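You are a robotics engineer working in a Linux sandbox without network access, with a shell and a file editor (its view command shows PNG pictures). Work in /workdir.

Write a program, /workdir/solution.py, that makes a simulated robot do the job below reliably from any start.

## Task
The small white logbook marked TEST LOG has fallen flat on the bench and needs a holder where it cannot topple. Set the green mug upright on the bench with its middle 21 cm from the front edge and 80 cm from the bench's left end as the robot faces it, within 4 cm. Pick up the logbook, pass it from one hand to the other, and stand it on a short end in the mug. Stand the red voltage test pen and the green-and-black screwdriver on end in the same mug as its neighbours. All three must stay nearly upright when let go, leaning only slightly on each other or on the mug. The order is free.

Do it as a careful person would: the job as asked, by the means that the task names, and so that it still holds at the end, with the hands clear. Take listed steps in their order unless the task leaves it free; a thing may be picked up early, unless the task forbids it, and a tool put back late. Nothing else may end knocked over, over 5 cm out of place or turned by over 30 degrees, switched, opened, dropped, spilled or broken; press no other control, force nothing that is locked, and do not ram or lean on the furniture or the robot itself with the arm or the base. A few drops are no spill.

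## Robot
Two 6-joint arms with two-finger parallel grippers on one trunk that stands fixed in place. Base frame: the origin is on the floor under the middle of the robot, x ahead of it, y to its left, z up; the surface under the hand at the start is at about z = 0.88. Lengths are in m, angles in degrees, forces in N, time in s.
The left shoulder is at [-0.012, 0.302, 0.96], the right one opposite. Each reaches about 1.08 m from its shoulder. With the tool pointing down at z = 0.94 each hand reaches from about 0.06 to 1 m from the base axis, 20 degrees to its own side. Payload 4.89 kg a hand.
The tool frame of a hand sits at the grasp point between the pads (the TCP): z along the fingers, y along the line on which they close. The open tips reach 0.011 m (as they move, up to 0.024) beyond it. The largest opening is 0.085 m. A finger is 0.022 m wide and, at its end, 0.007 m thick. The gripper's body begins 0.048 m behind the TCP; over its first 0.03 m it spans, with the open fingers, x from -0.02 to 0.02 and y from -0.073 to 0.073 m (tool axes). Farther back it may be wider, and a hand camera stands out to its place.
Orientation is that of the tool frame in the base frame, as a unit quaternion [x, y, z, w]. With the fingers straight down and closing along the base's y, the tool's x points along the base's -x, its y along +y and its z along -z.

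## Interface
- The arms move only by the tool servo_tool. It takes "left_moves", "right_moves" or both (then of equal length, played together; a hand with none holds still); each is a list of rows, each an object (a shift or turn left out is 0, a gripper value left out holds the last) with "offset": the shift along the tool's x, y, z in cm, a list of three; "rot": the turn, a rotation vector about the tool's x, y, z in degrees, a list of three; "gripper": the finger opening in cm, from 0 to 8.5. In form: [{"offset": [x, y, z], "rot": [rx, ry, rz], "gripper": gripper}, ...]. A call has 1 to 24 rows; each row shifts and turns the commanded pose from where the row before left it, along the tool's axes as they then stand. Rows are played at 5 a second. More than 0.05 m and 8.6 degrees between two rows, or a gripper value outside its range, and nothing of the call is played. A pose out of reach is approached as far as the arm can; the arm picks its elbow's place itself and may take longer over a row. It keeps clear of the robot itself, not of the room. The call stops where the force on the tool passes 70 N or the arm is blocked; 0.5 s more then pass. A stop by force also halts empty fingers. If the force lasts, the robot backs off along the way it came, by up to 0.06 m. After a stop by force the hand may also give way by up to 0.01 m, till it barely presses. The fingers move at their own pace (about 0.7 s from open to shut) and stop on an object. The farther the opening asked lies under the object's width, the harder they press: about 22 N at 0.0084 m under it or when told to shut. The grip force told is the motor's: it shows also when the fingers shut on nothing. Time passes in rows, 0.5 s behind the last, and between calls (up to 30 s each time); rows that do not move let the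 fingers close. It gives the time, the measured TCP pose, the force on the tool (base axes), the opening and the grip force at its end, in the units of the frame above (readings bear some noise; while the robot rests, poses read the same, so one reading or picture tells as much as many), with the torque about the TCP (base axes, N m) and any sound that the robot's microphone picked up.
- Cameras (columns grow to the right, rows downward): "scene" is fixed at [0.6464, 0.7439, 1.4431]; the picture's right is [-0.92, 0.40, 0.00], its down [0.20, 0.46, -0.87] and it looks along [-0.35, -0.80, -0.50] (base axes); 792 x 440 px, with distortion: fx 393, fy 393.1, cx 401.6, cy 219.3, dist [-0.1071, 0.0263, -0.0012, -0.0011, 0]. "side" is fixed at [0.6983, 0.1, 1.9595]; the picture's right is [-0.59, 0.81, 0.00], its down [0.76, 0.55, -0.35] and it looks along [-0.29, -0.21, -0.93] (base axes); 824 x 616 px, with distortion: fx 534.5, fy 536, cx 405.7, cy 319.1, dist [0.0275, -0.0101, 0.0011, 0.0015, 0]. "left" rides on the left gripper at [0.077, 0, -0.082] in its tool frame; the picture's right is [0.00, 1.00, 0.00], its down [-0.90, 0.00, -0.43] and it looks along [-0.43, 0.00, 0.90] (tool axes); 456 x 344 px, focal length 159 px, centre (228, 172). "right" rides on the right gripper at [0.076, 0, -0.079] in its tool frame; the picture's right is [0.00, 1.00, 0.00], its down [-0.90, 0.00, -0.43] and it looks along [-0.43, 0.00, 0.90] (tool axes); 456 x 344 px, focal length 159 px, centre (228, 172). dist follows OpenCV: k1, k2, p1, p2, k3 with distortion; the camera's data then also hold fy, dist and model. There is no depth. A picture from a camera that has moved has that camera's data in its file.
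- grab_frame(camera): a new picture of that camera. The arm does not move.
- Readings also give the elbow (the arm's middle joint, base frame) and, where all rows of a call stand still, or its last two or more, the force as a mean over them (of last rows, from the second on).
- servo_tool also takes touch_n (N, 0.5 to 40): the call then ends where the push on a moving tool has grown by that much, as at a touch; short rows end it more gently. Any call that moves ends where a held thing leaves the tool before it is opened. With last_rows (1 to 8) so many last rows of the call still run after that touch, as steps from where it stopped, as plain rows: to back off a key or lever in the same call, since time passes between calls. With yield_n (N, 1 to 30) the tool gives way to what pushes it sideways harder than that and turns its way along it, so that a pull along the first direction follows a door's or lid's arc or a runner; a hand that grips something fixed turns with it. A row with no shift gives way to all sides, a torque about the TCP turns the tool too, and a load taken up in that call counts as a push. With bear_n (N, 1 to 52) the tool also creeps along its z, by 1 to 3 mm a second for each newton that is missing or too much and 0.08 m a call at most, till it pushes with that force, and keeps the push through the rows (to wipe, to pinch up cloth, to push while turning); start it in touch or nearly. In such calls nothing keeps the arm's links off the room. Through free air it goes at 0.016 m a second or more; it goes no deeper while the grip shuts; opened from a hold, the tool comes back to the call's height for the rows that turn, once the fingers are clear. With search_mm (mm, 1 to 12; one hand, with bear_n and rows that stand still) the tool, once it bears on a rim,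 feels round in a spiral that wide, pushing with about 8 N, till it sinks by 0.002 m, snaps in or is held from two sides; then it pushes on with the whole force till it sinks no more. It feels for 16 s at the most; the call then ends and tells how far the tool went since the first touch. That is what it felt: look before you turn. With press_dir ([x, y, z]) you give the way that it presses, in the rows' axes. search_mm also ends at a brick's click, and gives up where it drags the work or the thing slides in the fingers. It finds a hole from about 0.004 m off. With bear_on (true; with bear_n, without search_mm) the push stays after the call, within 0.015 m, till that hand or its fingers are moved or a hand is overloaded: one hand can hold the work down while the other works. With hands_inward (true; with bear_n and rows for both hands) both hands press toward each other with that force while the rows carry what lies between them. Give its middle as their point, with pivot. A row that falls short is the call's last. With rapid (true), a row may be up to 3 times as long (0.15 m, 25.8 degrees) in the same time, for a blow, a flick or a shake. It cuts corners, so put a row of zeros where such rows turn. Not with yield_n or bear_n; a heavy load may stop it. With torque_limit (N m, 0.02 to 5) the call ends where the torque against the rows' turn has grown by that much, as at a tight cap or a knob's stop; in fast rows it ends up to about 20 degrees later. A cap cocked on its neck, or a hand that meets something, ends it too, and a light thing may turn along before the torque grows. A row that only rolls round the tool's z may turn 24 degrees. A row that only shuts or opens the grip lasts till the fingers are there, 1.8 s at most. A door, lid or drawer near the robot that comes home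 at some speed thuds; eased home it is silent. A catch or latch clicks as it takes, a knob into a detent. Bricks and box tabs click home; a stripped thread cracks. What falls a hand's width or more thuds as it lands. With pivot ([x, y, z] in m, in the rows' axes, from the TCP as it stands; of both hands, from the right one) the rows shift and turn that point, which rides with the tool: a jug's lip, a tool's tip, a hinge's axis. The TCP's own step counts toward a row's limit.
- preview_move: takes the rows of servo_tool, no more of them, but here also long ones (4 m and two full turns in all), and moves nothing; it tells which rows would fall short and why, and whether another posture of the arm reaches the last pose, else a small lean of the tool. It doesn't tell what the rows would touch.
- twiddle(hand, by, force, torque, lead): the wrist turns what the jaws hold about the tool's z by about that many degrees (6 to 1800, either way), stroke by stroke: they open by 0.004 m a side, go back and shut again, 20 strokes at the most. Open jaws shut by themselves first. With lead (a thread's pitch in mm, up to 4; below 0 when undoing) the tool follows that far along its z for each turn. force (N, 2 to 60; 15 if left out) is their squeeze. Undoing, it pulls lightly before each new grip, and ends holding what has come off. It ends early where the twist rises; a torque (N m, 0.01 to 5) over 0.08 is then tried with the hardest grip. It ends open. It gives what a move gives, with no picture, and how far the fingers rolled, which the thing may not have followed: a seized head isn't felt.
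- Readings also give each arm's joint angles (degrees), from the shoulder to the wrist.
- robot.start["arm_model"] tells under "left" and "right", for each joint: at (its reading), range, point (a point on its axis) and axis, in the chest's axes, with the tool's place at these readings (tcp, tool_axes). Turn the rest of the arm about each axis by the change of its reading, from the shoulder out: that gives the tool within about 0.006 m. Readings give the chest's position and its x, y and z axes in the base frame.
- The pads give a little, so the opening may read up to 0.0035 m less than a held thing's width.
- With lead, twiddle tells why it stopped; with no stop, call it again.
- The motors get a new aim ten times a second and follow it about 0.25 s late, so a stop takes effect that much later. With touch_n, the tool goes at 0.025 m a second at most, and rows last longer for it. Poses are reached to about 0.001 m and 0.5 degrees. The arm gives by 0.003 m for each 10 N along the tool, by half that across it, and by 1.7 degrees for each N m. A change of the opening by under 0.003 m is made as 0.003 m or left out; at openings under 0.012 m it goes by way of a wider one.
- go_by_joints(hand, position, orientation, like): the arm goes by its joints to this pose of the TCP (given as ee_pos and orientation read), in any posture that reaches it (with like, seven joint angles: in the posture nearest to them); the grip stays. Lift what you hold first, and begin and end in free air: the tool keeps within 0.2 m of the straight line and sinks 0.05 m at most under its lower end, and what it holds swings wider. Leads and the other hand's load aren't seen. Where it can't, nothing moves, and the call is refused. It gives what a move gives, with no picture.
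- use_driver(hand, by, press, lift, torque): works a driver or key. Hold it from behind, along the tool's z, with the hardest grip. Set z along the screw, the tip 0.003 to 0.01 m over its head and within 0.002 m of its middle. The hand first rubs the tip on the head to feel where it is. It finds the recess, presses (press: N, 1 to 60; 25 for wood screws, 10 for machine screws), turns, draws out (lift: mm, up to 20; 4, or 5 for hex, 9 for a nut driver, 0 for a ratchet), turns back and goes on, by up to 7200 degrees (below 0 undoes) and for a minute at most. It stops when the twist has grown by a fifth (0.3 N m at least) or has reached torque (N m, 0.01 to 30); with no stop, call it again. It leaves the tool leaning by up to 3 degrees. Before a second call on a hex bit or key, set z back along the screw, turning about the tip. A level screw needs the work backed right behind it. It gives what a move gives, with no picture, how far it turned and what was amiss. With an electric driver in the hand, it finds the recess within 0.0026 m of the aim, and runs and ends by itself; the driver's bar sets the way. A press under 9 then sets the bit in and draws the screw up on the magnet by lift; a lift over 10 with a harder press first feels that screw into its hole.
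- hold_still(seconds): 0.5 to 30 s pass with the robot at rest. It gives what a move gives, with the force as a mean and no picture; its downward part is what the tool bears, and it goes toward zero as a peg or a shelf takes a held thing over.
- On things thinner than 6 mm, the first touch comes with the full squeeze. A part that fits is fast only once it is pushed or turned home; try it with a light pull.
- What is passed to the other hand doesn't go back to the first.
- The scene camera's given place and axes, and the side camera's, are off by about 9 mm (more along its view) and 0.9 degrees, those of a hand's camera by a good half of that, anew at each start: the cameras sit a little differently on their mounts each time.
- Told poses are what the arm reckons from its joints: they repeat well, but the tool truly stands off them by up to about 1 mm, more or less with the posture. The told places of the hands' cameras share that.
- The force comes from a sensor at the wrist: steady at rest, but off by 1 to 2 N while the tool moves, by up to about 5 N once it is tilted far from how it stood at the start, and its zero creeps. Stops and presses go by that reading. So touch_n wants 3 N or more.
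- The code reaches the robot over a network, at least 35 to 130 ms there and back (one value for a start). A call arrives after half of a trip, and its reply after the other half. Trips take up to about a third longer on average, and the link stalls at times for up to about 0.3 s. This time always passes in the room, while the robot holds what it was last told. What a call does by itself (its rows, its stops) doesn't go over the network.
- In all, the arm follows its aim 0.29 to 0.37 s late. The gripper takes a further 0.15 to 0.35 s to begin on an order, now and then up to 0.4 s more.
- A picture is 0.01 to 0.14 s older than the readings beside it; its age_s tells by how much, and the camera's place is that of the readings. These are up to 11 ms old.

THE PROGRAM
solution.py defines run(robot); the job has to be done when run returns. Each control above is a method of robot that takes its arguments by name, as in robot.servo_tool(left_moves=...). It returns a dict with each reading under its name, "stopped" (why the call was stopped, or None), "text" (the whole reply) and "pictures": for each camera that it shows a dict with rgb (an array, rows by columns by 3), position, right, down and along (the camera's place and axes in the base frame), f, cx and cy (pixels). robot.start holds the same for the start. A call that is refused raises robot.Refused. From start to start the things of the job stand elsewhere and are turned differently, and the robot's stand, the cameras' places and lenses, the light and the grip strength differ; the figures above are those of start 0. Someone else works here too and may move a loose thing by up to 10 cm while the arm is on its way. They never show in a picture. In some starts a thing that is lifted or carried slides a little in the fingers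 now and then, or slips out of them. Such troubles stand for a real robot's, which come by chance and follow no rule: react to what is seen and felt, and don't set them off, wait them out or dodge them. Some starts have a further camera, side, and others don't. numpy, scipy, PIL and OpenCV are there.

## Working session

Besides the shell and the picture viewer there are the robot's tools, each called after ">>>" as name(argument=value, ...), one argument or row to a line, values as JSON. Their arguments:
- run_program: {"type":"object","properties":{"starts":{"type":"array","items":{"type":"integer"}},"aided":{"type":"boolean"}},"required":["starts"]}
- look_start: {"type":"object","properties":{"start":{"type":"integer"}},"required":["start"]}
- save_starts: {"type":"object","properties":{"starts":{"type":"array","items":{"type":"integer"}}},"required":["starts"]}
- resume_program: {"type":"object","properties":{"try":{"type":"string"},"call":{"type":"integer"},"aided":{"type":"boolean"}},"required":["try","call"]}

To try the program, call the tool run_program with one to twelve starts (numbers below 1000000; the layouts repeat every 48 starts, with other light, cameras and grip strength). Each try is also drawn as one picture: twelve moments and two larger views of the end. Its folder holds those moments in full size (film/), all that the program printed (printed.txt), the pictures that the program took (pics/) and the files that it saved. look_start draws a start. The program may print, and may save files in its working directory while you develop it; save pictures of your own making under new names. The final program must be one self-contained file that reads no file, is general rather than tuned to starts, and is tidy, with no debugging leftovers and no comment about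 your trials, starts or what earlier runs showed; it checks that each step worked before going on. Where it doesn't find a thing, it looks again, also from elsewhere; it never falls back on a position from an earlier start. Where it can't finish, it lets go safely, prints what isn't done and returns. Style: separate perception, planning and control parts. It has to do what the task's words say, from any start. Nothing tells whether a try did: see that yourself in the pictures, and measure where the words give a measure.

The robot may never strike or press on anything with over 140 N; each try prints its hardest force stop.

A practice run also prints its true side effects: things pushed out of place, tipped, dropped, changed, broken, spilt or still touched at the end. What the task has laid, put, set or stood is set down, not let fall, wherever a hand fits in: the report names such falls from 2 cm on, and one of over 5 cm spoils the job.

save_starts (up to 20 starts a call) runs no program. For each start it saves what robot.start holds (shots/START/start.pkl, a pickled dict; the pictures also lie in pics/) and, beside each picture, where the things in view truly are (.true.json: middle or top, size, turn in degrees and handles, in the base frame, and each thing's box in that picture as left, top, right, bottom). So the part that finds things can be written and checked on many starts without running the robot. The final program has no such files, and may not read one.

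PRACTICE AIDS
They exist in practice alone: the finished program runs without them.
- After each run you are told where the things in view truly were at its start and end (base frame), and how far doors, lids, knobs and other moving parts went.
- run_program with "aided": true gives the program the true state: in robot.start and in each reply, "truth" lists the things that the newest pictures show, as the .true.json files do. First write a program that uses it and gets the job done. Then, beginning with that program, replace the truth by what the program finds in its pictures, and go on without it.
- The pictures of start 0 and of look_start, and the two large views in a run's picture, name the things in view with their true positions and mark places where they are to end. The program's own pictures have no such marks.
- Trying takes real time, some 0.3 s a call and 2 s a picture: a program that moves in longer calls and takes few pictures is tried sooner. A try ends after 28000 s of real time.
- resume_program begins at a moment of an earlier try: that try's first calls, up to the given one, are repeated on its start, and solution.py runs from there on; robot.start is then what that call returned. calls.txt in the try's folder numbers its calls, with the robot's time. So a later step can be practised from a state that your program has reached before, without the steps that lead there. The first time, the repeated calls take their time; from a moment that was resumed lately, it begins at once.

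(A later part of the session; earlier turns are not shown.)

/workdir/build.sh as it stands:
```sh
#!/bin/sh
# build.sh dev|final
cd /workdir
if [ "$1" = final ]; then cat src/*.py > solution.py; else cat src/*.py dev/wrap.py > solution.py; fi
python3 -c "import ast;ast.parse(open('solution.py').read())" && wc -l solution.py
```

```bash
cd /workdir && ./build.sh final && wc -l solution.py && python -m py_compile solution.py && grep -n -i -E "truth|spy|open\(|pickle|imwrite|np\.save|debug" solution.py; head -60 solution.py
```

```text
1789 solution.py
1789 solution.py
1370:    def open(self, opening):
1379:            self.open(before)
1573:        hand.open(hand.opening + 0.024)
1608:        giver.open(FULL_OPENING)
1658:                hand.open(hand.opening + FINGER_ROOM[shape])
1756:                hand.open(hand.opening + 0.024)
"""Stand the logbook, the test pen and the screwdriver in the green mug.

The mug is carried to its place by the rim. Each long thing is taken near its
top with the fingers slanted by 45 degrees, so that a quarter turn of the wrist
stands it on end. The logbook changes hands on its way and goes against the back
wall of the mug; the pen and the screwdriver go into the two corners before it.

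Parts: shapes and geometry, perception, planning, control, the job.
Lengths are in metres, angles in degrees, poses are 4 x 4 matrices in the base frame.
"""
import collections
import functools
import itertools
from dataclasses import dataclass

import cv2
import numpy as np
from scipy.optimize import least_squares
from scipy.spatial import ConvexHull, cKDTree
from scipy.spatial.distance import cdist
from scipy.spatial.transform import Rotation

BENCH_Z = 0.88
GOAL_FROM_FRONT = 0.21
GOAL_FROM_LEFT = 0.80
MUG_LEEWAY = 0.016
UP = np.array([0.0, 0.0, 1.0])
SIDES = {"left": 1.0, "right": -1.0}


class Setback(Exception):
    """A step did not work out; it may be tried again."""


class Dropped(Setback):
    """A held thing has left the fingers at about the given pose."""

    def __init__(self, shape, frame):
        super().__init__(f"the {shape.name} has slipped out of the fingers")
        self.shape, self.frame = shape, frame


# =============================================================================
# Geometry and shapes
# =============================================================================

def heading(yaw):
    return np.array([np.cos(np.radians(yaw)), np.sin(np.radians(yaw)), 0.0])


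def wrapped(angle):
    return (angle + 180.0) % 360.0 - 180.0


def turn(vector):
    """Rotation matrix of a rotation vector in degrees."""
    return Rotation.from_rotvec(vector, degrees=True).as_matrix()


def turn_vector(rotation):
```

>>> run_program(
  starts=[40,41,42,43,44,45,46,47,500003,600014,700025,800036],
  aided=false,
)

```text
start 40: the program ran to its end; ended at 344 s after 164 calls; force stops 0; side effects: none; picture: runs/018_start40/film.png
truly, at the start (base frame, m): mug middle [0.41, -0.174, 0.927], turned 64.0 degrees; repair bench top top [0.73, 0.0, 0.88], turned -90.0 degrees; fire test logbook middle [0.419, 0.388, 0.886], turned 56.0 degrees; voltage test pen middle [0.427, 0.217, 0.888], turned -54.0 degrees; cross screwdriver middle [0.572, -0.035, 0.895], turned -177.0 degrees; voltage test pen switch middle [0.398, 0.257, 0.899], turned to -20.0 degrees (shut -20.0, open 20.0); cartridge fuse middle [0.69, 0.229, 0.89], turned 78.0 degrees; cartridge fuse middle [0.7, 0.129, 0.89], turned 98.0 degrees
truly, at the end (base frame, m): mug middle [0.569, 0.113, 0.927], turned 65.0 degrees; repair bench top top [0.73, 0.0, 0.88], turned -90.0 degrees; fire test logbook middle [0.571, 0.096, 0.957], turned -179.0 degrees; voltage test pen middle [0.554, 0.118, 0.955], turned -91.0 degrees; cross screwdriver middle [0.548, 0.08, 0.989], turned -99.0 degrees; penlight cell middle [0.5, 0.66, 0.886], turned 170.0 degrees; dead battery tub middle [0.647, -0.615, 0.918], turned 90.0 degrees; amber bulb middle [0.73, -0.48, 0.938], turned 90.0 degrees; daylight bulb middle [0.73, -0.56, 0.938], turned 90.0 degrees; guest room smoke alarm test key middle [0.685, 0.6, 0.911], slid to -0.0 (shut 0.0, open 0.003); voltage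 test pen switch middle [0.543, 0.121, 1.004], turned to -19.8 degrees (shut -20.0, open 20.0); guest room remote middle [0.54, 0.73, 0.892], turned -90.0 degrees
truly, parts that move: voltage test pen switch turns from -20 (shut) to 20 (open) degrees: -20 at the start, -20 to -19.8 on the way, -19.8 at the end; guest room smoke alarm test key slides from 0 (shut) to 3 (open) mm: -0 at the start, -0 to -0 on the way, -0 at the end; smoke alarm battery bay spring contact slides from 0 (shut) to 6 (open) mm: -0 at the start, -0 to -0 on the way, -0 at the end; remote battery bay spring contact slides from 0 (shut) to 8 (open) mm: -0 at the start, -0 to -0 on the way, -0 at the end; guest room remote power key slides from 0 (shut) to 3 (open) mm: -0 at the start, -0 to -0 on the way, -0 at the end; remote tester switch turns from -20 (shut) to 20 (open) degrees: -20 at the start, -20 to -20 on the way, -20 at the end; guest room hair dryer reset key slides from 0 (shut) to 3 (open) mm: -0 at the start, -0 to -0 on the way, -0 at the end; counting scale sample key slides from 0 (shut) to 3 (open) mm: -0 at the start, -0 to -0 on the way, -0 at the end

start 41: the program ran to its end; ended at 311 s after 150 calls; force stops 0; side effects: none; picture: runs/018_start41/film.png
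truly, at the start (base frame, m): mug middle [0.56, 0.01, 0.927], turned 57.0 degrees; repair bench top top [0.68, 0.0, 0.88], turned -90.0 degrees; fire test logbook middle [0.393, 0.269, 0.886], turned 103.0 degrees; voltage test pen middle [0.635, 0.375, 0.888], turned -112.0 degrees; cross screwdriver middle [0.351, -0.066, 0.895], turned -64.0 degrees; cable lug middle [0.65, -0.114, 0.886], turned 99.0 degrees; cable lug middle [0.695, -0.102, 0.886], turned 92.0 degrees; voltage test pen switch middle [0.654, 0.421, 0.899], turned to -20.0 degrees (shut -20.0, open 20.0); cartridge fuse middle [0.64, 0.251, 0.89], turned 78.0 degrees; cable lug middle [0.74, -0.09, 0.886], turned 85.0 degrees; crimping lever middle [0.883, -0.124, 1.143], turned to -0.0 degrees (shut 0.0, open 75.0); sleeved wire splice middle [0.675, -0.32, 0.883], turned 85.0 degrees; cartridge fuse middle [0.65, 0.151, 0.89], turned 98.0 degrees; guest room hair dryer reset key middle [0.77, 0.44, 0.953], slid to -0.0 (shut 0.0, open 0.003)
truly, at the end (base frame, m): mug middle [0.521, 0.113, 0.927], turned 59.0 degrees; repair bench top top [0.68, 0.0, 0.88], turned -90.0 degrees; fire test logbook middle [0.522, 0.097, 0.957], turned -179.0 degrees; voltage test pen middle [0.506, 0.118, 0.955], turned -112.0 degrees; cross screwdriver middle [0.494, 0.088, 0.988], turned 177.0 degrees; amber bulb middle [0.68, -0.48, 0.938], turned 90.0 degrees; daylight bulb middle [0.68, -0.56, 0.938], turned 90.0 degrees; dead battery tub middle [0.597, -0.615, 0.918], turned 90.0 degrees; penlight cell middle [0.45, 0.66, 0.886], turned 170.0 degrees; guest room smoke alarm test key middle [0.635, 0.6, 0.911], slid to -0.0 (shut 0.0, open 0.003); warm white bulb middle [0.68, -0.64, 0.938], turned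 90.0 degrees; smoke alarm battery bay spring contact middle [0.682, 0.575, 0.921], slid to -0.0 (shut 0.0, open 0.006); voltage test pen switch middle [0.497, 0.124, 1.004], turned to -19.8 degrees (shut -20.0, open 20.0); guest room remote middle [0.49, 0.73, 0.892], turned -90.0 degrees; bulb holding block middle [0.68, -0.56, 0.894], turned 90.0 degrees; guest room smoke alarm middle [0.67, 0.6, 0.899], turned -90.0 degrees
truly, parts that move: voltage test pen switch turns from -20 (shut) to 20 (open) degrees: -20 at the start, -20 to -19.8 on the way, -19.8 at the end; crimping lever turns from 0 (shut) to 75 (open) degrees: -0 at the start, -0 to -0 on the way, -0 at the end; guest room hair dryer reset key slides from 0 (shut) to 3 (open) mm: -0 at the start, -0 to -0 on the way, -0 at the end; guest room smoke alarm test key slides from 0 (shut) to 3 (open) mm: -0 at the start, -0 to -0 on the way, -0 at the end; smoke alarm battery bay spring contact slides from 0 (shut) to 6 (open) mm: -0 at the start, -0 to -0 on the way, -0 at the end; guest room remote power key slides from 0 (shut) to 3 (open) mm: -0 at the start, -0 to -0 on the way, -0 at the end; remote battery bay spring contact slides from 0 (shut) to 8 (open) mm: -0 at the start, -0 to -0 on the way, -0 at the end; hair dryer fan turns from 0 (shut) to 360 (open) degrees: 0 at the start, 0 to 0 on the way, 0 at the end

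start 42: the program ran to its end; ended at 327 s after 152 calls; force stops 0; side effects: none; picture: runs/018_start42/film.png
truly, at the start (base frame, m): mug middle [0.589, -0.275, 0.927], turned 69.0 degrees; repair bench top top [0.78, -0.1, 0.88], turned -90.0 degrees; fire test logbook middle [0.524, 0.249, 0.886], turned 63.0 degrees; voltage test pen middle [0.666, 0.334, 0.888], turned -103.0 degrees; cross screwdriver middle [0.441, -0.12, 0.895], turned 71.0 degrees
truly, at the end (base frame, m): mug middle [0.617, 0.013, 0.927], turned 68.0 degrees; repair bench top top [0.78, -0.1, 0.88], turned -90.0 degrees; fire test logbook middle [0.619, -0.003, 0.957], turned -77.0 degrees; voltage test pen middle [0.603, 0.014, 0.954], turned -17.0 degrees; cross screwdriver middle [0.593, -0.012, 0.988], turned 178.0 degrees; penlight cell middle [0.55, 0.56, 0.886], turned 170.0 degrees; remote battery bay spring contact middle [0.566, 0.63, 0.908], slid to -0.0 (shut 0.0, open 0.008); guest room remote middle [0.59, 0.63, 0.892], turned -90.0 degrees; sponge middle [0.51, 0.745, 0.896]
truly, parts that move: remote battery bay spring contact slides from 0 (shut) to 8 (open) mm: -0 at the start, -0 to -0 on the way, -0 at the end; guest room smoke alarm test key slides from 0 (shut) to 3 (open) mm: -0 at the start, -0 to -0 on the way, -0 at the end; smoke alarm battery bay spring contact slides from 0 (shut) to 6 (open) mm: -0 at the start, -0 to -0 on the way, -0 at the end; voltage test pen switch turns from -20 (shut) to 20 (open) degrees: -20 at the start, -20 to -19.8 on the way, -19.8 at the end; guest room remote power key slides from 0 (shut) to 3 (open) mm: -0 at the start, -0 to -0 on the way, -0 at the end; remote tester switch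 turns from -20 (shut) to 20 (open) degrees: -20 at the start, -20 to -20 on the way, -20 at the end; guest room hair dryer reset key slides from 0 (shut) to 3 (open) mm: -0 at the start, -0 to -0 on the way, -0 at the end; hair dryer fan turns from 0 (shut) to 360 (open) degrees: 0 at the start, 0 to 0 on the way, 0 at the end

start 43: the program ran to its end; ended at 336 s after 163 calls; force stops 0; side effects: none; picture: runs/018_start43/film.png
truly, at the start (base frame, m): mug middle [0.598, -0.469, 0.927], turned -41.0 degrees; repair bench top top [0.78, -0.1, 0.88], turned -90.0 degrees; fire test logbook middle [0.453, 0.342, 0.886], turned 14.0 degrees; voltage test pen middle [0.653, 0.358, 0.888], turned -28.0 degrees; cross screwdriver middle [0.556, -0.241, 0.895], turned -138.0 degrees
truly, at the end (base frame, m): mug middle [0.625, -0.013, 0.927], turned -44.0 degrees; repair bench top top [0.78, -0.1, 0.88], turned -90.0 degrees; fire test logbook middle [0.622, -0.001, 0.957], turned 180.0 degrees; voltage test pen middle [0.605, 0.02, 0.955], turned -97.0 degrees; cross screwdriver middle [0.599, -0.018, 0.989], turned -102.0 degrees; penlight cell middle [0.55, 0.56, 0.886], turned 170.0 degrees; remote battery bay spring contact middle [0.566, 0.63, 0.908], slid to -0.0 (shut 0.0, open 0.008); guest room remote middle [0.59, 0.63, 0.892], turned -90.0 degrees; sponge middle [0.51, 0.745, 0.896]; left hinge screw head middle [0.44, -0.805, 0.935], turned to 0.0 degrees (shut 0.0, open 360.0)
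truly, parts that move: left hinge screw head turns from 0 (shut) to 360 (open) degrees: 0 at the start, 0 to 0 on the way, 0 at the end; remote battery bay spring contact slides from 0 (shut) to 8 (open) mm: -0 at the start, -0 to -0 on the way, -0 at the end; guest room smoke alarm test key slides from 0 (shut) to 3 (open) mm: -0 at the start, -0 to -0 on the way, -0 at the end; voltage test pen switch turns from -20 (shut) to 20 (open) degrees: -20 at the start, -20 to -19.8 on the way, -19.8 at the end; smoke alarm battery bay spring contact slides from 0 (shut) to 6 (open) mm: -0 at the start, -0 to -0 on the way, -0 at the end; guest room remote power key slides from 0 (shut) to 3 (open) mm: -0 at the start, -0 to -0 on the way, -0 at the end; remote tester switch turns from -20 (shut) to 20 (open) degrees: -20 at the start, -20 to -20 on the way, -20 at the end; guest room hair dryer reset key slides from 0 (shut) to 3 (open) mm: -0 at the start, -0 to -0 on the way, -0 at the end

start 44: the program ran to its end; ended at 358 s after 175 calls; force stops 0; side effects: none; picture: runs/018_start44/film.png
truly, at the start (base frame, m): mug middle [0.457, -0.433, 0.927], turned -91.0 degrees; repair bench top top [0.68, -0.1, 0.88], turned -90.0 degrees; fire test logbook middle [0.422, 0.331, 0.886], turned -65.0 degrees; voltage test pen middle [0.392, 0.13, 0.888], turned -73.0 degrees; cross screwdriver middle [0.35, -0.093, 0.895], turned -82.0 degrees; voltage test pen switch middle [0.378, 0.177, 0.899], turned to -20.0 degrees (shut -20.0, open 20.0); cartridge fuse middle [0.64, 0.137, 0.89], turned 78.0 degrees; cartridge fuse middle [0.65, 0.037, 0.89], turned 98.0 degrees; fuse tester switch middle [0.725, 0.032, 0.915], turned to -20.0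 degrees (shut -20.0, open 20.0); fuse tester middle [0.75, 0.077, 0.9], turned -90.0 degrees; fuse tester clips spring contact middle [0.77, 0.038, 0.923], slid to -0.0 (shut 0.0, open 0.007)
truly, at the end (base frame, m): mug middle [0.512, -0.017, 0.927], turned -92.0 degrees; repair bench top top [0.68, -0.1, 0.88], turned -90.0 degrees; fire test logbook middle [0.523, 0.001, 0.957], turned 180.0 degrees; voltage test pen middle [0.505, 0.022, 0.955], turned -94.0 degrees; cross screwdriver middle [0.499, -0.017, 0.989], turned -109.0 degrees; penlight cell middle [0.45, 0.56, 0.886], turned 170.0 degrees; guest room remote middle [0.49, 0.63, 0.892], turned -90.0 degrees; guest room smoke alarm test key middle [0.635, 0.5, 0.911], slid to -0.0 (shut 0.0, open 0.003); amber bulb middle [0.68, -0.58, 0.938], turned 90.0 degrees; smoke alarm battery bay spring contact middle [0.682, 0.475, 0.921], slid to -0.0 (shut 0.0, open 0.006); guest room smoke alarm middle [0.67, 0.5, 0.899], turned -90.0 degrees; daylight bulb middle [0.68, -0.66, 0.938], turned 90.0 degrees; sponge middle [0.41, 0.745, 0.896]; dead battery tub middle [0.597, -0.715, 0.918], turned 90.0 degrees; sleeved wire splice middle [0.675, -0.42, 0.883], turned 85.0 degrees; remote tester middle [0.55, 0.74, 0.897], turned -90.0 degrees
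truly, parts that move: voltage test pen switch turns from -20 (shut) to 20 (open) degrees: -20 at the start, -20 to -19.8 on the way, -19.8 at the end; fuse tester switch turns from -20 (shut) to 20 (open) degrees: -20 at the start, -20 to -20 on the way, -20 at the end; fuse tester clips spring contact slides from 0 (shut) to 7 (open) mm: -0 at the start, -0 to -0 on the way, -0 at the end; guest room remote power key slides from 0 (shut) to 3 (open) mm: -0 at the start, -0 to -0 on the way, -0 at the end; guest room smoke alarm test key slides from 0 (shut) to 3 (open) mm: -0 at the start, -0 to -0 on the way, -0 at the end; remote battery bay spring contact slides from 0 (shut) to 8 (open) mm: -0 at the start, -0 to -0 on the way, -0 at the end; smoke alarm battery bay spring contact slides from 0 (shut) to 6 (open) mm: -0 at the start, -0 to -0 on the way, -0 at the end; counting scale sample key slides from 0 (shut) to 3 (open) mm: -0 at the start, -0 to -0 on the way, -0 at the end
Setback: the logbook has slipped out of the fingers.

start 45: the program ran to its end; ended at 335 s after 161 calls; force stops 0; side effects: none; picture: runs/018_start45/film.png
truly, at the start (base frame, m): mug middle [0.397, -0.493, 0.927], turned 172.0 degrees; repair bench top top [0.73, 0.0, 0.88], turned -90.0 degrees; fire test logbook middle [0.419, 0.164, 0.886], turned 54.0 degrees; voltage test pen middle [0.608, 0.383, 0.888], turned 102.0 degrees; cross screwdriver middle [0.527, -0.098, 0.895], turned 132.0 degrees
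truly, at the end (base frame, m): mug middle [0.547, 0.105, 0.927], turned 172.0 degrees; repair bench top top [0.73, 0.0, 0.88], turned -90.0 degrees; fire test logbook middle [0.574, 0.103, 0.957], turned 2.0 degrees; voltage test pen middle [0.556, 0.123, 0.955], turned -94.0 degrees; cross screwdriver middle [0.547, 0.094, 0.988], turned 176.0 degrees; left hinge screw head middle [0.39, -0.705, 0.935], turned to 0.0 degrees (shut 0.0, open 360.0); penlight cell middle [0.5, 0.66, 0.886], turned 170.0 degrees; middle hinge screw head middle [0.39, -0.76, 0.935], turned to 0.0 degrees (shut 0.0, open 360.0); dead battery tub middle [0.647, -0.615, 0.918], turned 90.0 degrees; amber bulb middle [0.73, -0.48, 0.938], turned 90.0 degrees; remote battery bay spring contact middle [0.515, 0.73, 0.908], slid to -0.0 (shut 0.0, open 0.008); daylight bulb middle [0.73, -0.56, 0.938], turned 90.0 degrees; guest room smoke alarm test key middle [0.685, 0.6, 0.911], slid to -0.0 (shut 0.0, open 0.003); voltage test pen switch middle [0.545, 0.126, 1.004], turned to -19.8 degrees (shut -20.0, open 20.0); guest room remote middle [0.54, 0.73, 0.892], turned -90.0 degrees
truly, parts that move: left hinge screw head turns from 0 (shut) to 360 (open) degrees: 0 at the start, 0 to 0 on the way, 0 at the end; middle hinge screw head turns from 0 (shut) to 360 (open) degrees: 0 at the start, 0 to 0 on the way, 0 at the end; guest room smoke alarm test key slides from 0 (shut) to 3 (open) mm: -0 at the start, -0 to -0 on the way, -0 at the end; smoke alarm battery bay spring contact slides from 0 (shut) to 6 (open) mm: -0 at the start, -0 to -0 on the way, -0 at the end; remote battery bay spring contact slides from 0 (shut) to 8 (open) mm: -0 at the start, -0 to -0 on the way, -0 at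 the end; guest room remote power key slides from 0 (shut) to 3 (open) mm: -0 at the start, -0 to -0 on the way, -0 at the end; remote tester switch turns from -20 (shut) to 20 (open) degrees: -20 at the start, -20 to -20 on the way, -20 at the end; guest room hair dryer reset key slides from 0 (shut) to 3 (open) mm: -0 at the start, -0 to -0 on the way, -0 at the end

start 46: the program ran to its end; ended at 381 s after 176 calls; force stops 0; side effects: none; picture: runs/018_start46/film.png
truly, at the start (base frame, m): mug middle [0.605, -0.385, 0.927], turned -135.0 degrees; repair bench top top [0.73, -0.05, 0.88], turned -90.0 degrees; fire test logbook middle [0.675, 0.39, 0.886], turned 56.0 degrees; voltage test pen middle [0.447, 0.377, 0.888], turned -81.0 degrees; cross screwdriver middle [0.527, 0.206, 0.895], turned 28.0 degrees; voltage test pen switch middle [0.44, 0.426, 0.899], turned to -20.0 degrees (shut -20.0, open 20.0); cartridge fuse middle [0.69, 0.212, 0.89], turned 78.0 degrees
truly, at the end (base frame, m): mug middle [0.551, 0.038, 0.927], turned -133.0 degrees; repair bench top top [0.73, -0.05, 0.88], turned -90.0 degrees; fire test logbook middle [0.572, 0.051, 0.957], turned -2.0 degrees; voltage test pen middle [0.549, 0.068, 0.955], turned -3.0 degrees; cross screwdriver middle [0.548, 0.034, 0.989], turned -113.0 degrees; penlight cell middle [0.5, 0.61, 0.886], turned 170.0 degrees; left hinge screw head middle [0.39, -0.755, 0.935], turned to 0.0 degrees (shut 0.0, open 360.0); guest room remote middle [0.54, 0.68, 0.892], turned -90.0 degrees; amber bulb middle [0.73, -0.53, 0.938], turned 90.0 degrees; guest room smoke alarm test key middle [0.685, 0.55, 0.911], slid to -0.0 (shut 0.0, open 0.003); dead battery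 tub middle [0.647, -0.665, 0.918], turned 90.0 degrees; daylight bulb middle [0.73, -0.61, 0.938], turned 90.0 degrees; smoke alarm battery bay spring contact middle [0.732, 0.525, 0.921], slid to -0.0 (shut 0.0, open 0.006)
truly, parts that move: voltage test pen switch turns from -20 (shut) to 20 (open) degrees: -20 at the start, -20 to -19.8 on the way, -19.8 at the end; left hinge screw head turns from 0 (shut) to 360 (open) degrees: 0 at the start, 0 to 0 on the way, 0 at the end; remote battery bay spring contact slides from 0 (shut) to 8 (open) mm: -0 at the start, -0 to -0 on the way, -0 at the end; guest room smoke alarm test key slides from 0 (shut) to 3 (open) mm: -0 at the start, -0 to -0 on the way, -0 at the end; smoke alarm battery bay spring contact slides from 0 (shut) to 6 (open) mm: -0 at the start, -0 to -0 on the way, -0 at the end; guest room remote power key slides from 0 (shut) to 3 (open) mm: -0 at the start, -0 to -0 on the way, -0 at the end; counting scale sample key slides from 0 (shut) to 3 (open) mm: -0 at the start, -0 to -0 on the way, -0 at the end; counting scale zero key slides from 0 (shut) to 3 (open) mm: -0 at the start, -0 to -0 on the way, -0 at the end

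start 47: the program ran to its end; ended at 319 s after 151 calls; force stops 0; side effects: none; picture: runs/018_start47/film.png
truly, at the start (base frame, m): mug middle [0.548, 0.034, 0.927], turned -159.0 degrees; repair bench top top [0.68, 0.0, 0.88], turned -90.0 degrees; fire test logbook middle [0.362, 0.538, 0.886], turned -111.0 degrees; voltage test pen middle [0.581, 0.385, 0.888], turned 48.0 degrees; cross screwdriver middle [0.348, -0.013, 0.895], turned 105.0 degrees; voltage test pen switch middle [0.548, 0.348, 0.899], turned to -20.0 degrees (shut -20.0, open 20.0); cable lug middle [0.65, -0.114, 0.886], turned 99.0 degrees; cartridge fuse middle [0.65, 0.126, 0.89], turned 98.0 degrees
truly, at the end (base frame, m): mug middle [0.496, 0.096, 0.927], turned -158.0 degrees; repair bench top top [0.68, 0.0, 0.88], turned -90.0 degrees; fire test logbook middle [0.522, 0.103, 0.957], turned -23.0 degrees; voltage test pen middle [0.506, 0.119, 0.955], turned -92.0 degrees; cross screwdriver middle [0.496, 0.093, 0.988], turned 176.0 degrees; amber bulb middle [0.68, -0.48, 0.938], turned 90.0 degrees; daylight bulb middle [0.68, -0.56, 0.938], turned 90.0 degrees; penlight cell middle [0.45, 0.66, 0.886], turned 170.0 degrees; dead battery tub middle [0.597, -0.615, 0.918], turned 90.0 degrees; guest room smoke alarm test key middle [0.635, 0.6, 0.911], slid to -0.0 (shut 0.0, open 0.003); remote battery bay spring contact middle [0.465, 0.73, 0.908], slid to -0.0 (shut 0.0, open 0.008); warm white bulb middle [0.68, -0.64, 0.938], turned 90.0 degrees; smoke alarm battery bay spring contact middle [0.682, 0.575, 0.921], slid to -0.0 (shut 0.0, open 0.006); voltage test pen switch middle [0.495, 0.122, 1.004], turned to -19.8 degrees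 (shut -20.0, open 20.0); guest room remote middle [0.49, 0.73, 0.892], turned -90.0 degrees; bulb holding block middle [0.68, -0.56, 0.894], turned 90.0 degrees
truly, parts that move: voltage test pen switch turns from -20 (shut) to 20 (open) degrees: -20 at the start, -20 to -19.8 on the way, -19.8 at the end; guest room smoke alarm test key slides from 0 (shut) to 3 (open) mm: -0 at the start, -0 to -0 on the way, -0 at the end; smoke alarm battery bay spring contact slides from 0 (shut) to 6 (open) mm: -0 at the start, -0 to -0 on the way, -0 at the end; guest room remote power key slides from 0 (shut) to 3 (open) mm: -0 at the start, -0 to -0 on the way, -0 at the end; remote battery bay spring contact slides from 0 (shut) to 8 (open) mm: -0 at the start, -0 to -0 on the way, -0 at the end; guest room hair dryer reset key slides from 0 (shut) to 3 (open) mm: -0 at the start, -0 to -0 on the way, -0 at the end; remote tester switch turns from -20 (shut) to 20 (open) degrees: -20 at the start, -20 to -20 on the way, -20 at the end; fuse tester switch turns from -20 (shut) to 20 (open) degrees: -20 at the start, -20 to -20 on the way, -20 at the end

start 500003: the program ran to its end; ended at 309 s after 150 calls; force stops 0; side effects: none; picture: runs/018_start500003/film.png
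truly, at the start (base frame, m): mug middle [0.578, -0.218, 0.927], turned 124.0 degrees; repair bench top top [0.73, 0.0, 0.88], turned -90.0 degrees; fire test logbook middle [0.405, 0.136, 0.886], turned -111.0 degrees; voltage test pen middle [0.545, 0.298, 0.888], turned -62.0 degrees; cross screwdriver middle [0.405, -0.164, 0.895], turned 85.0 degrees; cable lug middle [0.7, -0.114, 0.886], turned 99.0 degrees; voltage test pen switch middle [0.521, 0.342, 0.899], turned to -20.0 degrees (shut -20.0, open 20.0); sleeved wire splice middle [0.725, -0.32, 0.883], turned 85.0 degrees; cable lug middle [0.745, -0.102, 0.886], turned 92.0 degrees; cartridge fuse middle [0.7, -0.004, 0.89], turned 98.0 degrees; sleeved wire splice middle [0.77, -0.33, 0.883], turned 94.0 degrees; amber bulb middle [0.73, -0.48, 0.938], turned 90.0 degrees; cartridge fuse middle [0.69, 0.096, 0.89], turned 78.0 degrees; crimping lever middle [0.933, -0.124, 1.143], turned to -0.0 degrees (shut 0.0, open 75.0); cable lug middle [0.79, -0.09, 0.886], turned 85.0 degrees; fuse tester switch middle [0.775, -0.009, 0.915], turned to -20.0 degrees (shut -20.0, open 20.0)
truly, at the end (base frame, m): mug middle [0.554, 0.11, 0.927], turned 124.0 degrees; repair bench top top [0.73, 0.0, 0.88], turned -90.0 degrees; fire test logbook middle [0.573, 0.096, 0.957], turned 0.0 degrees; voltage test pen middle [0.557, 0.116, 0.955], turned -94.0 degrees; cross screwdriver middle [0.55, 0.079, 0.989], turned -102.0 degrees; penlight cell middle [0.5, 0.66, 0.886], turned 170.0 degrees; dead battery tub middle [0.647, -0.615, 0.918], turned 90.0 degrees; amber bulb middle [0.73, -0.48, 0.938], turned 90.0 degrees; daylight bulb middle [0.73, -0.56, 0.938], turned 90.0 degrees; guest room smoke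 alarm test key middle [0.685, 0.6, 0.911], slid to -0.0 (shut 0.0, open 0.003); guest room remote middle [0.54, 0.73, 0.892], turned -90.0 degrees; voltage test pen switch middle [0.546, 0.119, 1.004], turned to -19.8 degrees (shut -20.0, open 20.0)
truly, parts that move: voltage test pen switch turns from -20 (shut) to 20 (open) degrees: -20 at the start, -20 to -19.8 on the way, -19.8 at the end; crimping lever turns from 0 (shut) to 75 (open) degrees: -0 at the start, -0 to -0 on the way, -0 at the end; fuse tester switch turns from -20 (shut) to 20 (open) degrees: -20 at the start, -20 to -20 on the way, -20 at the end; guest room smoke alarm test key slides from 0 (shut) to 3 (open) mm: -0 at the start, -0 to -0 on the way, -0 at the end; smoke alarm battery bay spring contact slides from 0 (shut) to 6 (open) mm: -0 at the start, -0 to -0 on the way, -0 at the end; remote battery bay spring contact slides from 0 (shut) to 8 (open) mm: -0 at the start, -0 to -0 on the way, -0 at the end; guest room remote power key slides from 0 (shut) to 3 (open) mm: -0 at the start, -0 to -0 on the way, -0 at the end; guest room hair dryer reset key slides from 0 (shut) to 3 (open) mm: -0 at the start, -0 to -0 on the way, -0 at the end

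start 600014: the program ran to its end; ended at 376 s after 178 calls; force stops 0; side effects: none; picture: runs/018_start600014/film.png
truly, at the start (base frame, m): mug middle [0.406, -0.334, 0.927], turned 70.0 degrees; repair bench top top [0.73, -0.05, 0.88], turned -90.0 degrees; fire test logbook middle [0.49, 0.191, 0.886], turned -165.0 degrees; voltage test pen middle [0.557, 0.383, 0.888], turned 103.0 degrees; cross screwdriver middle [0.424, -0.092, 0.895], turned -10.0 degrees; voltage test pen switch middle [0.569, 0.335, 0.899], turned to -20.0 degrees (shut -20.0, open 20.0); cartridge fuse middle [0.69, 0.039, 0.89], turned 78.0 degrees; cartridge fuse middle [0.7, -0.061, 0.89], turned 98.0 degrees
truly, at the end (base frame, m): mug middle [0.568, 0.062, 0.927], turned 71.0 degrees; repair bench top top [0.73, -0.05, 0.88], turned -90.0 degrees; fire test logbook middle [0.571, 0.045, 0.957], turned 110.0 degrees; voltage test pen middle [0.554, 0.065, 0.955], turned -92.0 degrees; cross screwdriver middle [0.548, 0.029, 0.989], turned -113.0 degrees; penlight cell middle [0.5, 0.61, 0.886], turned 170.0 degrees; remote battery bay spring contact middle [0.516, 0.68, 0.908], slid to -0.0 (shut 0.0, open 0.008); guest room remote middle [0.54, 0.68, 0.892], turned -90.0 degrees; amber bulb middle [0.73, -0.53, 0.938], turned 90.0 degrees; guest room smoke alarm test key middle [0.685, 0.55, 0.911], slid to -0.0 (shut 0.0, open 0.003); dead battery tub middle [0.647, -0.665, 0.918], turned 90.0 degrees; daylight bulb middle [0.73, -0.61, 0.938], turned 90.0 degrees; smoke alarm battery bay spring contact middle [0.732, 0.525, 0.921], slid to -0.0 (shut 0.0, open 0.006)
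truly, parts that move: voltage test pen switch turns from -20 (shut) to 20 (open) degrees: -20 at the start, -20 to -19.8 on the way, -19.8 at the end; remote battery bay spring contact slides from 0 (shut) to 8 (open) mm: -0 at the start, -0 to -0 on the way, -0 at the end; guest room smoke alarm test key slides from 0 (shut) to 3 (open) mm: -0 at the start, -0 to -0 on the way, -0 at the end; guest room remote power key slides from 0 (shut) to 3 (open) mm: -0 at the start, -0 to -0 on the way, -0 at the end; smoke alarm battery bay spring contact slides from 0 (shut) to 6 (open) mm: -0 at the start, -0 to -0 on the way, -0 at the end; remote tester switch turns from -20 (shut) to 20 (open) degrees: -20 at the start, -20 to -20 on the way, -20 at the end; counting scale sample key slides from 0 (shut) to 3 (open) mm: -0 at the start, -0 to -0 on the way, -0 at the end; counting scale zero key slides from 0 (shut) to 3 (open) mm: -0 at the start, -0 to -0 on the way, -0 at the end
Setback: the logbook could not be grasped.

start 700025: the program ran to its end; ended at 326 s after 161 calls; force stops 0; side effects: none; picture: runs/018_start700025/film.png
truly, at the start (base frame, m): mug middle [0.56, 0.01, 0.927], turned 57.0 degrees; repair bench top top [0.68, 0.0, 0.88], turned -90.0 degrees; fire test logbook middle [0.393, 0.269, 0.886], turned 103.0 degrees; voltage test pen middle [0.635, 0.375, 0.888], turned -112.0 degrees; cross screwdriver middle [0.351, -0.066, 0.895], turned -64.0 degrees; voltage test pen switch middle [0.654, 0.421, 0.899], turned to -20.0 degrees (shut -20.0, open 20.0); guest room hair dryer reset key middle [0.77, 0.44, 0.953], slid to -0.0 (shut 0.0, open 0.003); cartridge fuse middle [0.64, 0.251, 0.89], turned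 78.0 degrees; guest room smoke alarm test key middle [0.635, 0.6, 0.911], slid to -0.0 (shut 0.0, open 0.003); smoke alarm battery bay spring contact middle [0.682, 0.575, 0.921], slid to -0.0 (shut 0.0, open 0.006); hair dryer fan middle [0.77, 0.472, 0.915], turned to 0.0 degrees (shut 0.0, open 360.0)
truly, at the end (base frame, m): mug middle [0.522, 0.111, 0.927], turned 60.0 degrees; repair bench top top [0.68, 0.0, 0.88], turned -90.0 degrees; fire test logbook middle [0.522, 0.095, 0.957], turned -180.0 degrees; voltage test pen middle [0.507, 0.116, 0.955], turned -98.0 degrees; cross screwdriver middle [0.499, 0.079, 0.989], turned -109.0 degrees; amber bulb middle [0.68, -0.48, 0.938], turned 90.0 degrees; daylight bulb middle [0.68, -0.56, 0.938], turned 90.0 degrees; dead battery tub middle [0.597, -0.615, 0.918], turned 90.0 degrees; warm white bulb middle [0.68, -0.64, 0.938], turned 90.0 degrees; voltage test pen switch middle [0.497, 0.121, 1.004], turned to -19.8 degrees (shut -20.0, open 20.0); bulb holding block middle [0.68, -0.56, 0.894], turned 90.0 degrees; guest room smoke alarm middle [0.67, 0.6, 0.899], turned -90.0 degrees
truly, parts that move: voltage test pen switch turns from -20 (shut) to 20 (open) degrees: -20 at the start, -20 to -19.8 on the way, -19.8 at the end; guest room hair dryer reset key slides from 0 (shut) to 3 (open) mm: -0 at the start, -0 to -0 on the way, -0 at the end; guest room smoke alarm test key slides from 0 (shut) to 3 (open) mm: -0 at the start, -0 to -0 on the way, -0 at the end; smoke alarm battery bay spring contact slides from 0 (shut) to 6 (open) mm: -0 at the start, -0 to -0 on the way, -0 at the end; hair dryer fan turns from 0 (shut) to 360 (open) degrees: 0 at the start, 0 to 0 on the way, 0 at the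 end; guest room remote power key slides from 0 (shut) to 3 (open) mm: -0 at the start, -0 to -0 on the way, -0 at the end; remote battery bay spring contact slides from 0 (shut) to 8 (open) mm: -0 at the start, -0 to -0 on the way, -0 at the end; remote tester switch turns from -20 (shut) to 20 (open) degrees: -20 at the start, -20 to -20 on the way, -20 at the end

start 800036: the program ran to its end; ended at 312 s after 150 calls; force stops 0; side effects: none; picture: runs/018_start800036/film.png
truly, at the start (base frame, m): mug middle [0.436, -0.459, 0.927], turned 82.0 degrees; repair bench top top [0.73, -0.05, 0.88], turned -90.0 degrees; fire test logbook middle [0.462, 0.278, 0.886], turned -108.0 degrees; voltage test pen middle [0.605, 0.232, 0.888], turned -113.0 degrees; cross screwdriver middle [0.436, 0.014, 0.895], turned -106.0 degrees; cable lug middle [0.7, -0.164, 0.886], turned 99.0 degrees; sleeved wire splice middle [0.725, -0.37, 0.883], turned 85.0 degrees
truly, at the end (base frame, m): mug middle [0.565, 0.065, 0.927], turned 80.0 degrees; repair bench top top [0.73, -0.05, 0.88], turned -90.0 degrees; fire test logbook middle [0.57, 0.047, 0.957], turned 10.0 degrees; voltage test pen middle [0.554, 0.067, 0.955], turned -93.0 degrees; cross screwdriver middle [0.548, 0.03, 0.989], turned -107.0 degrees; penlight cell middle [0.5, 0.61, 0.886], turned 170.0 degrees; remote battery bay spring contact middle [0.516, 0.68, 0.908], slid to -0.0 (shut 0.0, open 0.008); guest room remote middle [0.54, 0.68, 0.892], turned -90.0 degrees; guest room smoke alarm test key middle [0.685, 0.55, 0.911], slid to -0.0 (shut 0.0, open 0.003); amber bulb middle [0.73, -0.53, 0.938], turned 90.0 degrees; guest room remote power key middle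 [0.608, 0.68, 0.899], slid to -0.0 (shut 0.0, open 0.003); dead battery tub middle [0.647, -0.665, 0.918], turned 90.0 degrees; daylight bulb middle [0.73, -0.61, 0.938], turned 90.0 degrees; smoke alarm battery bay spring contact middle [0.732, 0.525, 0.921], slid to -0.0 (shut 0.0, open 0.006)
truly, parts that move: remote battery bay spring contact slides from 0 (shut) to 8 (open) mm: -0 at the start, -0 to -0 on the way, -0 at the end; guest room smoke alarm test key slides from 0 (shut) to 3 (open) mm: -0 at the start, -0 to -0 on the way, -0 at the end; guest room remote power key slides from 0 (shut) to 3 (open) mm: -0 at the start, -0 to -0 on the way, -0 at the end; smoke alarm battery bay spring contact slides from 0 (shut) to 6 (open) mm: -0 at the start, -0 to -0 on the way, -0 at the end; remote tester switch turns from -20 (shut) to 20 (open) degrees: -20 at the start, -20 to -20 on the way, -20 at the end; voltage test pen switch turns from -20 (shut) to 20 (open) degrees: -20 at the start, -20 to -19.8 on the way, -19.8 at the end; guest room hair dryer reset key slides from 0 (shut) to 3 (open) mm: -0 at the start, -0 to -0 on the way, -0 at the end; fuse tester switch turns from -20 (shut) to 20 (open) degrees: -20 at the start, -20 to -20 on the way, -20 at the end
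```

```bash
cd /workdir && for d in runs/018_start*; do echo "== $d"; ls $d | tr '\n' ' '; echo; cat $d/printed.txt | head -20; done 2>&1 | cut -c1-300 | head -120; ls runs/018_start40/film
```

```text
== runs/018_start40
calls.txt film film.png pics printed.txt solution.py 
== runs/018_start41
calls.txt film film.png pics printed.txt solution.py 
== runs/018_start42
calls.txt film film.png pics printed.txt solution.py 
== runs/018_start43
calls.txt film film.png pics printed.txt solution.py 
== runs/018_start44
calls.txt film film.png pics printed.txt solution.py 
Setback: the logbook has slipped out of the fingers.
== runs/018_start45
calls.txt film film.png pics printed.txt solution.py 
== runs/018_start46
calls.txt film film.png pics printed.txt solution.py 
== runs/018_start47
calls.txt film film.png pics printed.txt solution.py 
== runs/018_start500003
calls.txt film film.png pics printed.txt solution.py 
== runs/018_start600014
calls.txt film film.png pics printed.txt solution.py 
Setback: the logbook could not be grasped.
== runs/018_start700025
calls.txt film film.png pics printed.txt solution.py 
== runs/018_start800036
calls.txt film film.png pics printed.txt solution.py 
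00_0s.png
01_21s.png
02_42s.png
03_63s.png
04_88s.png
05_107s.png
06_137s.png
07_169s.png
08_203s.png
09_246s.png
10_309s.png
11_344s.png
```

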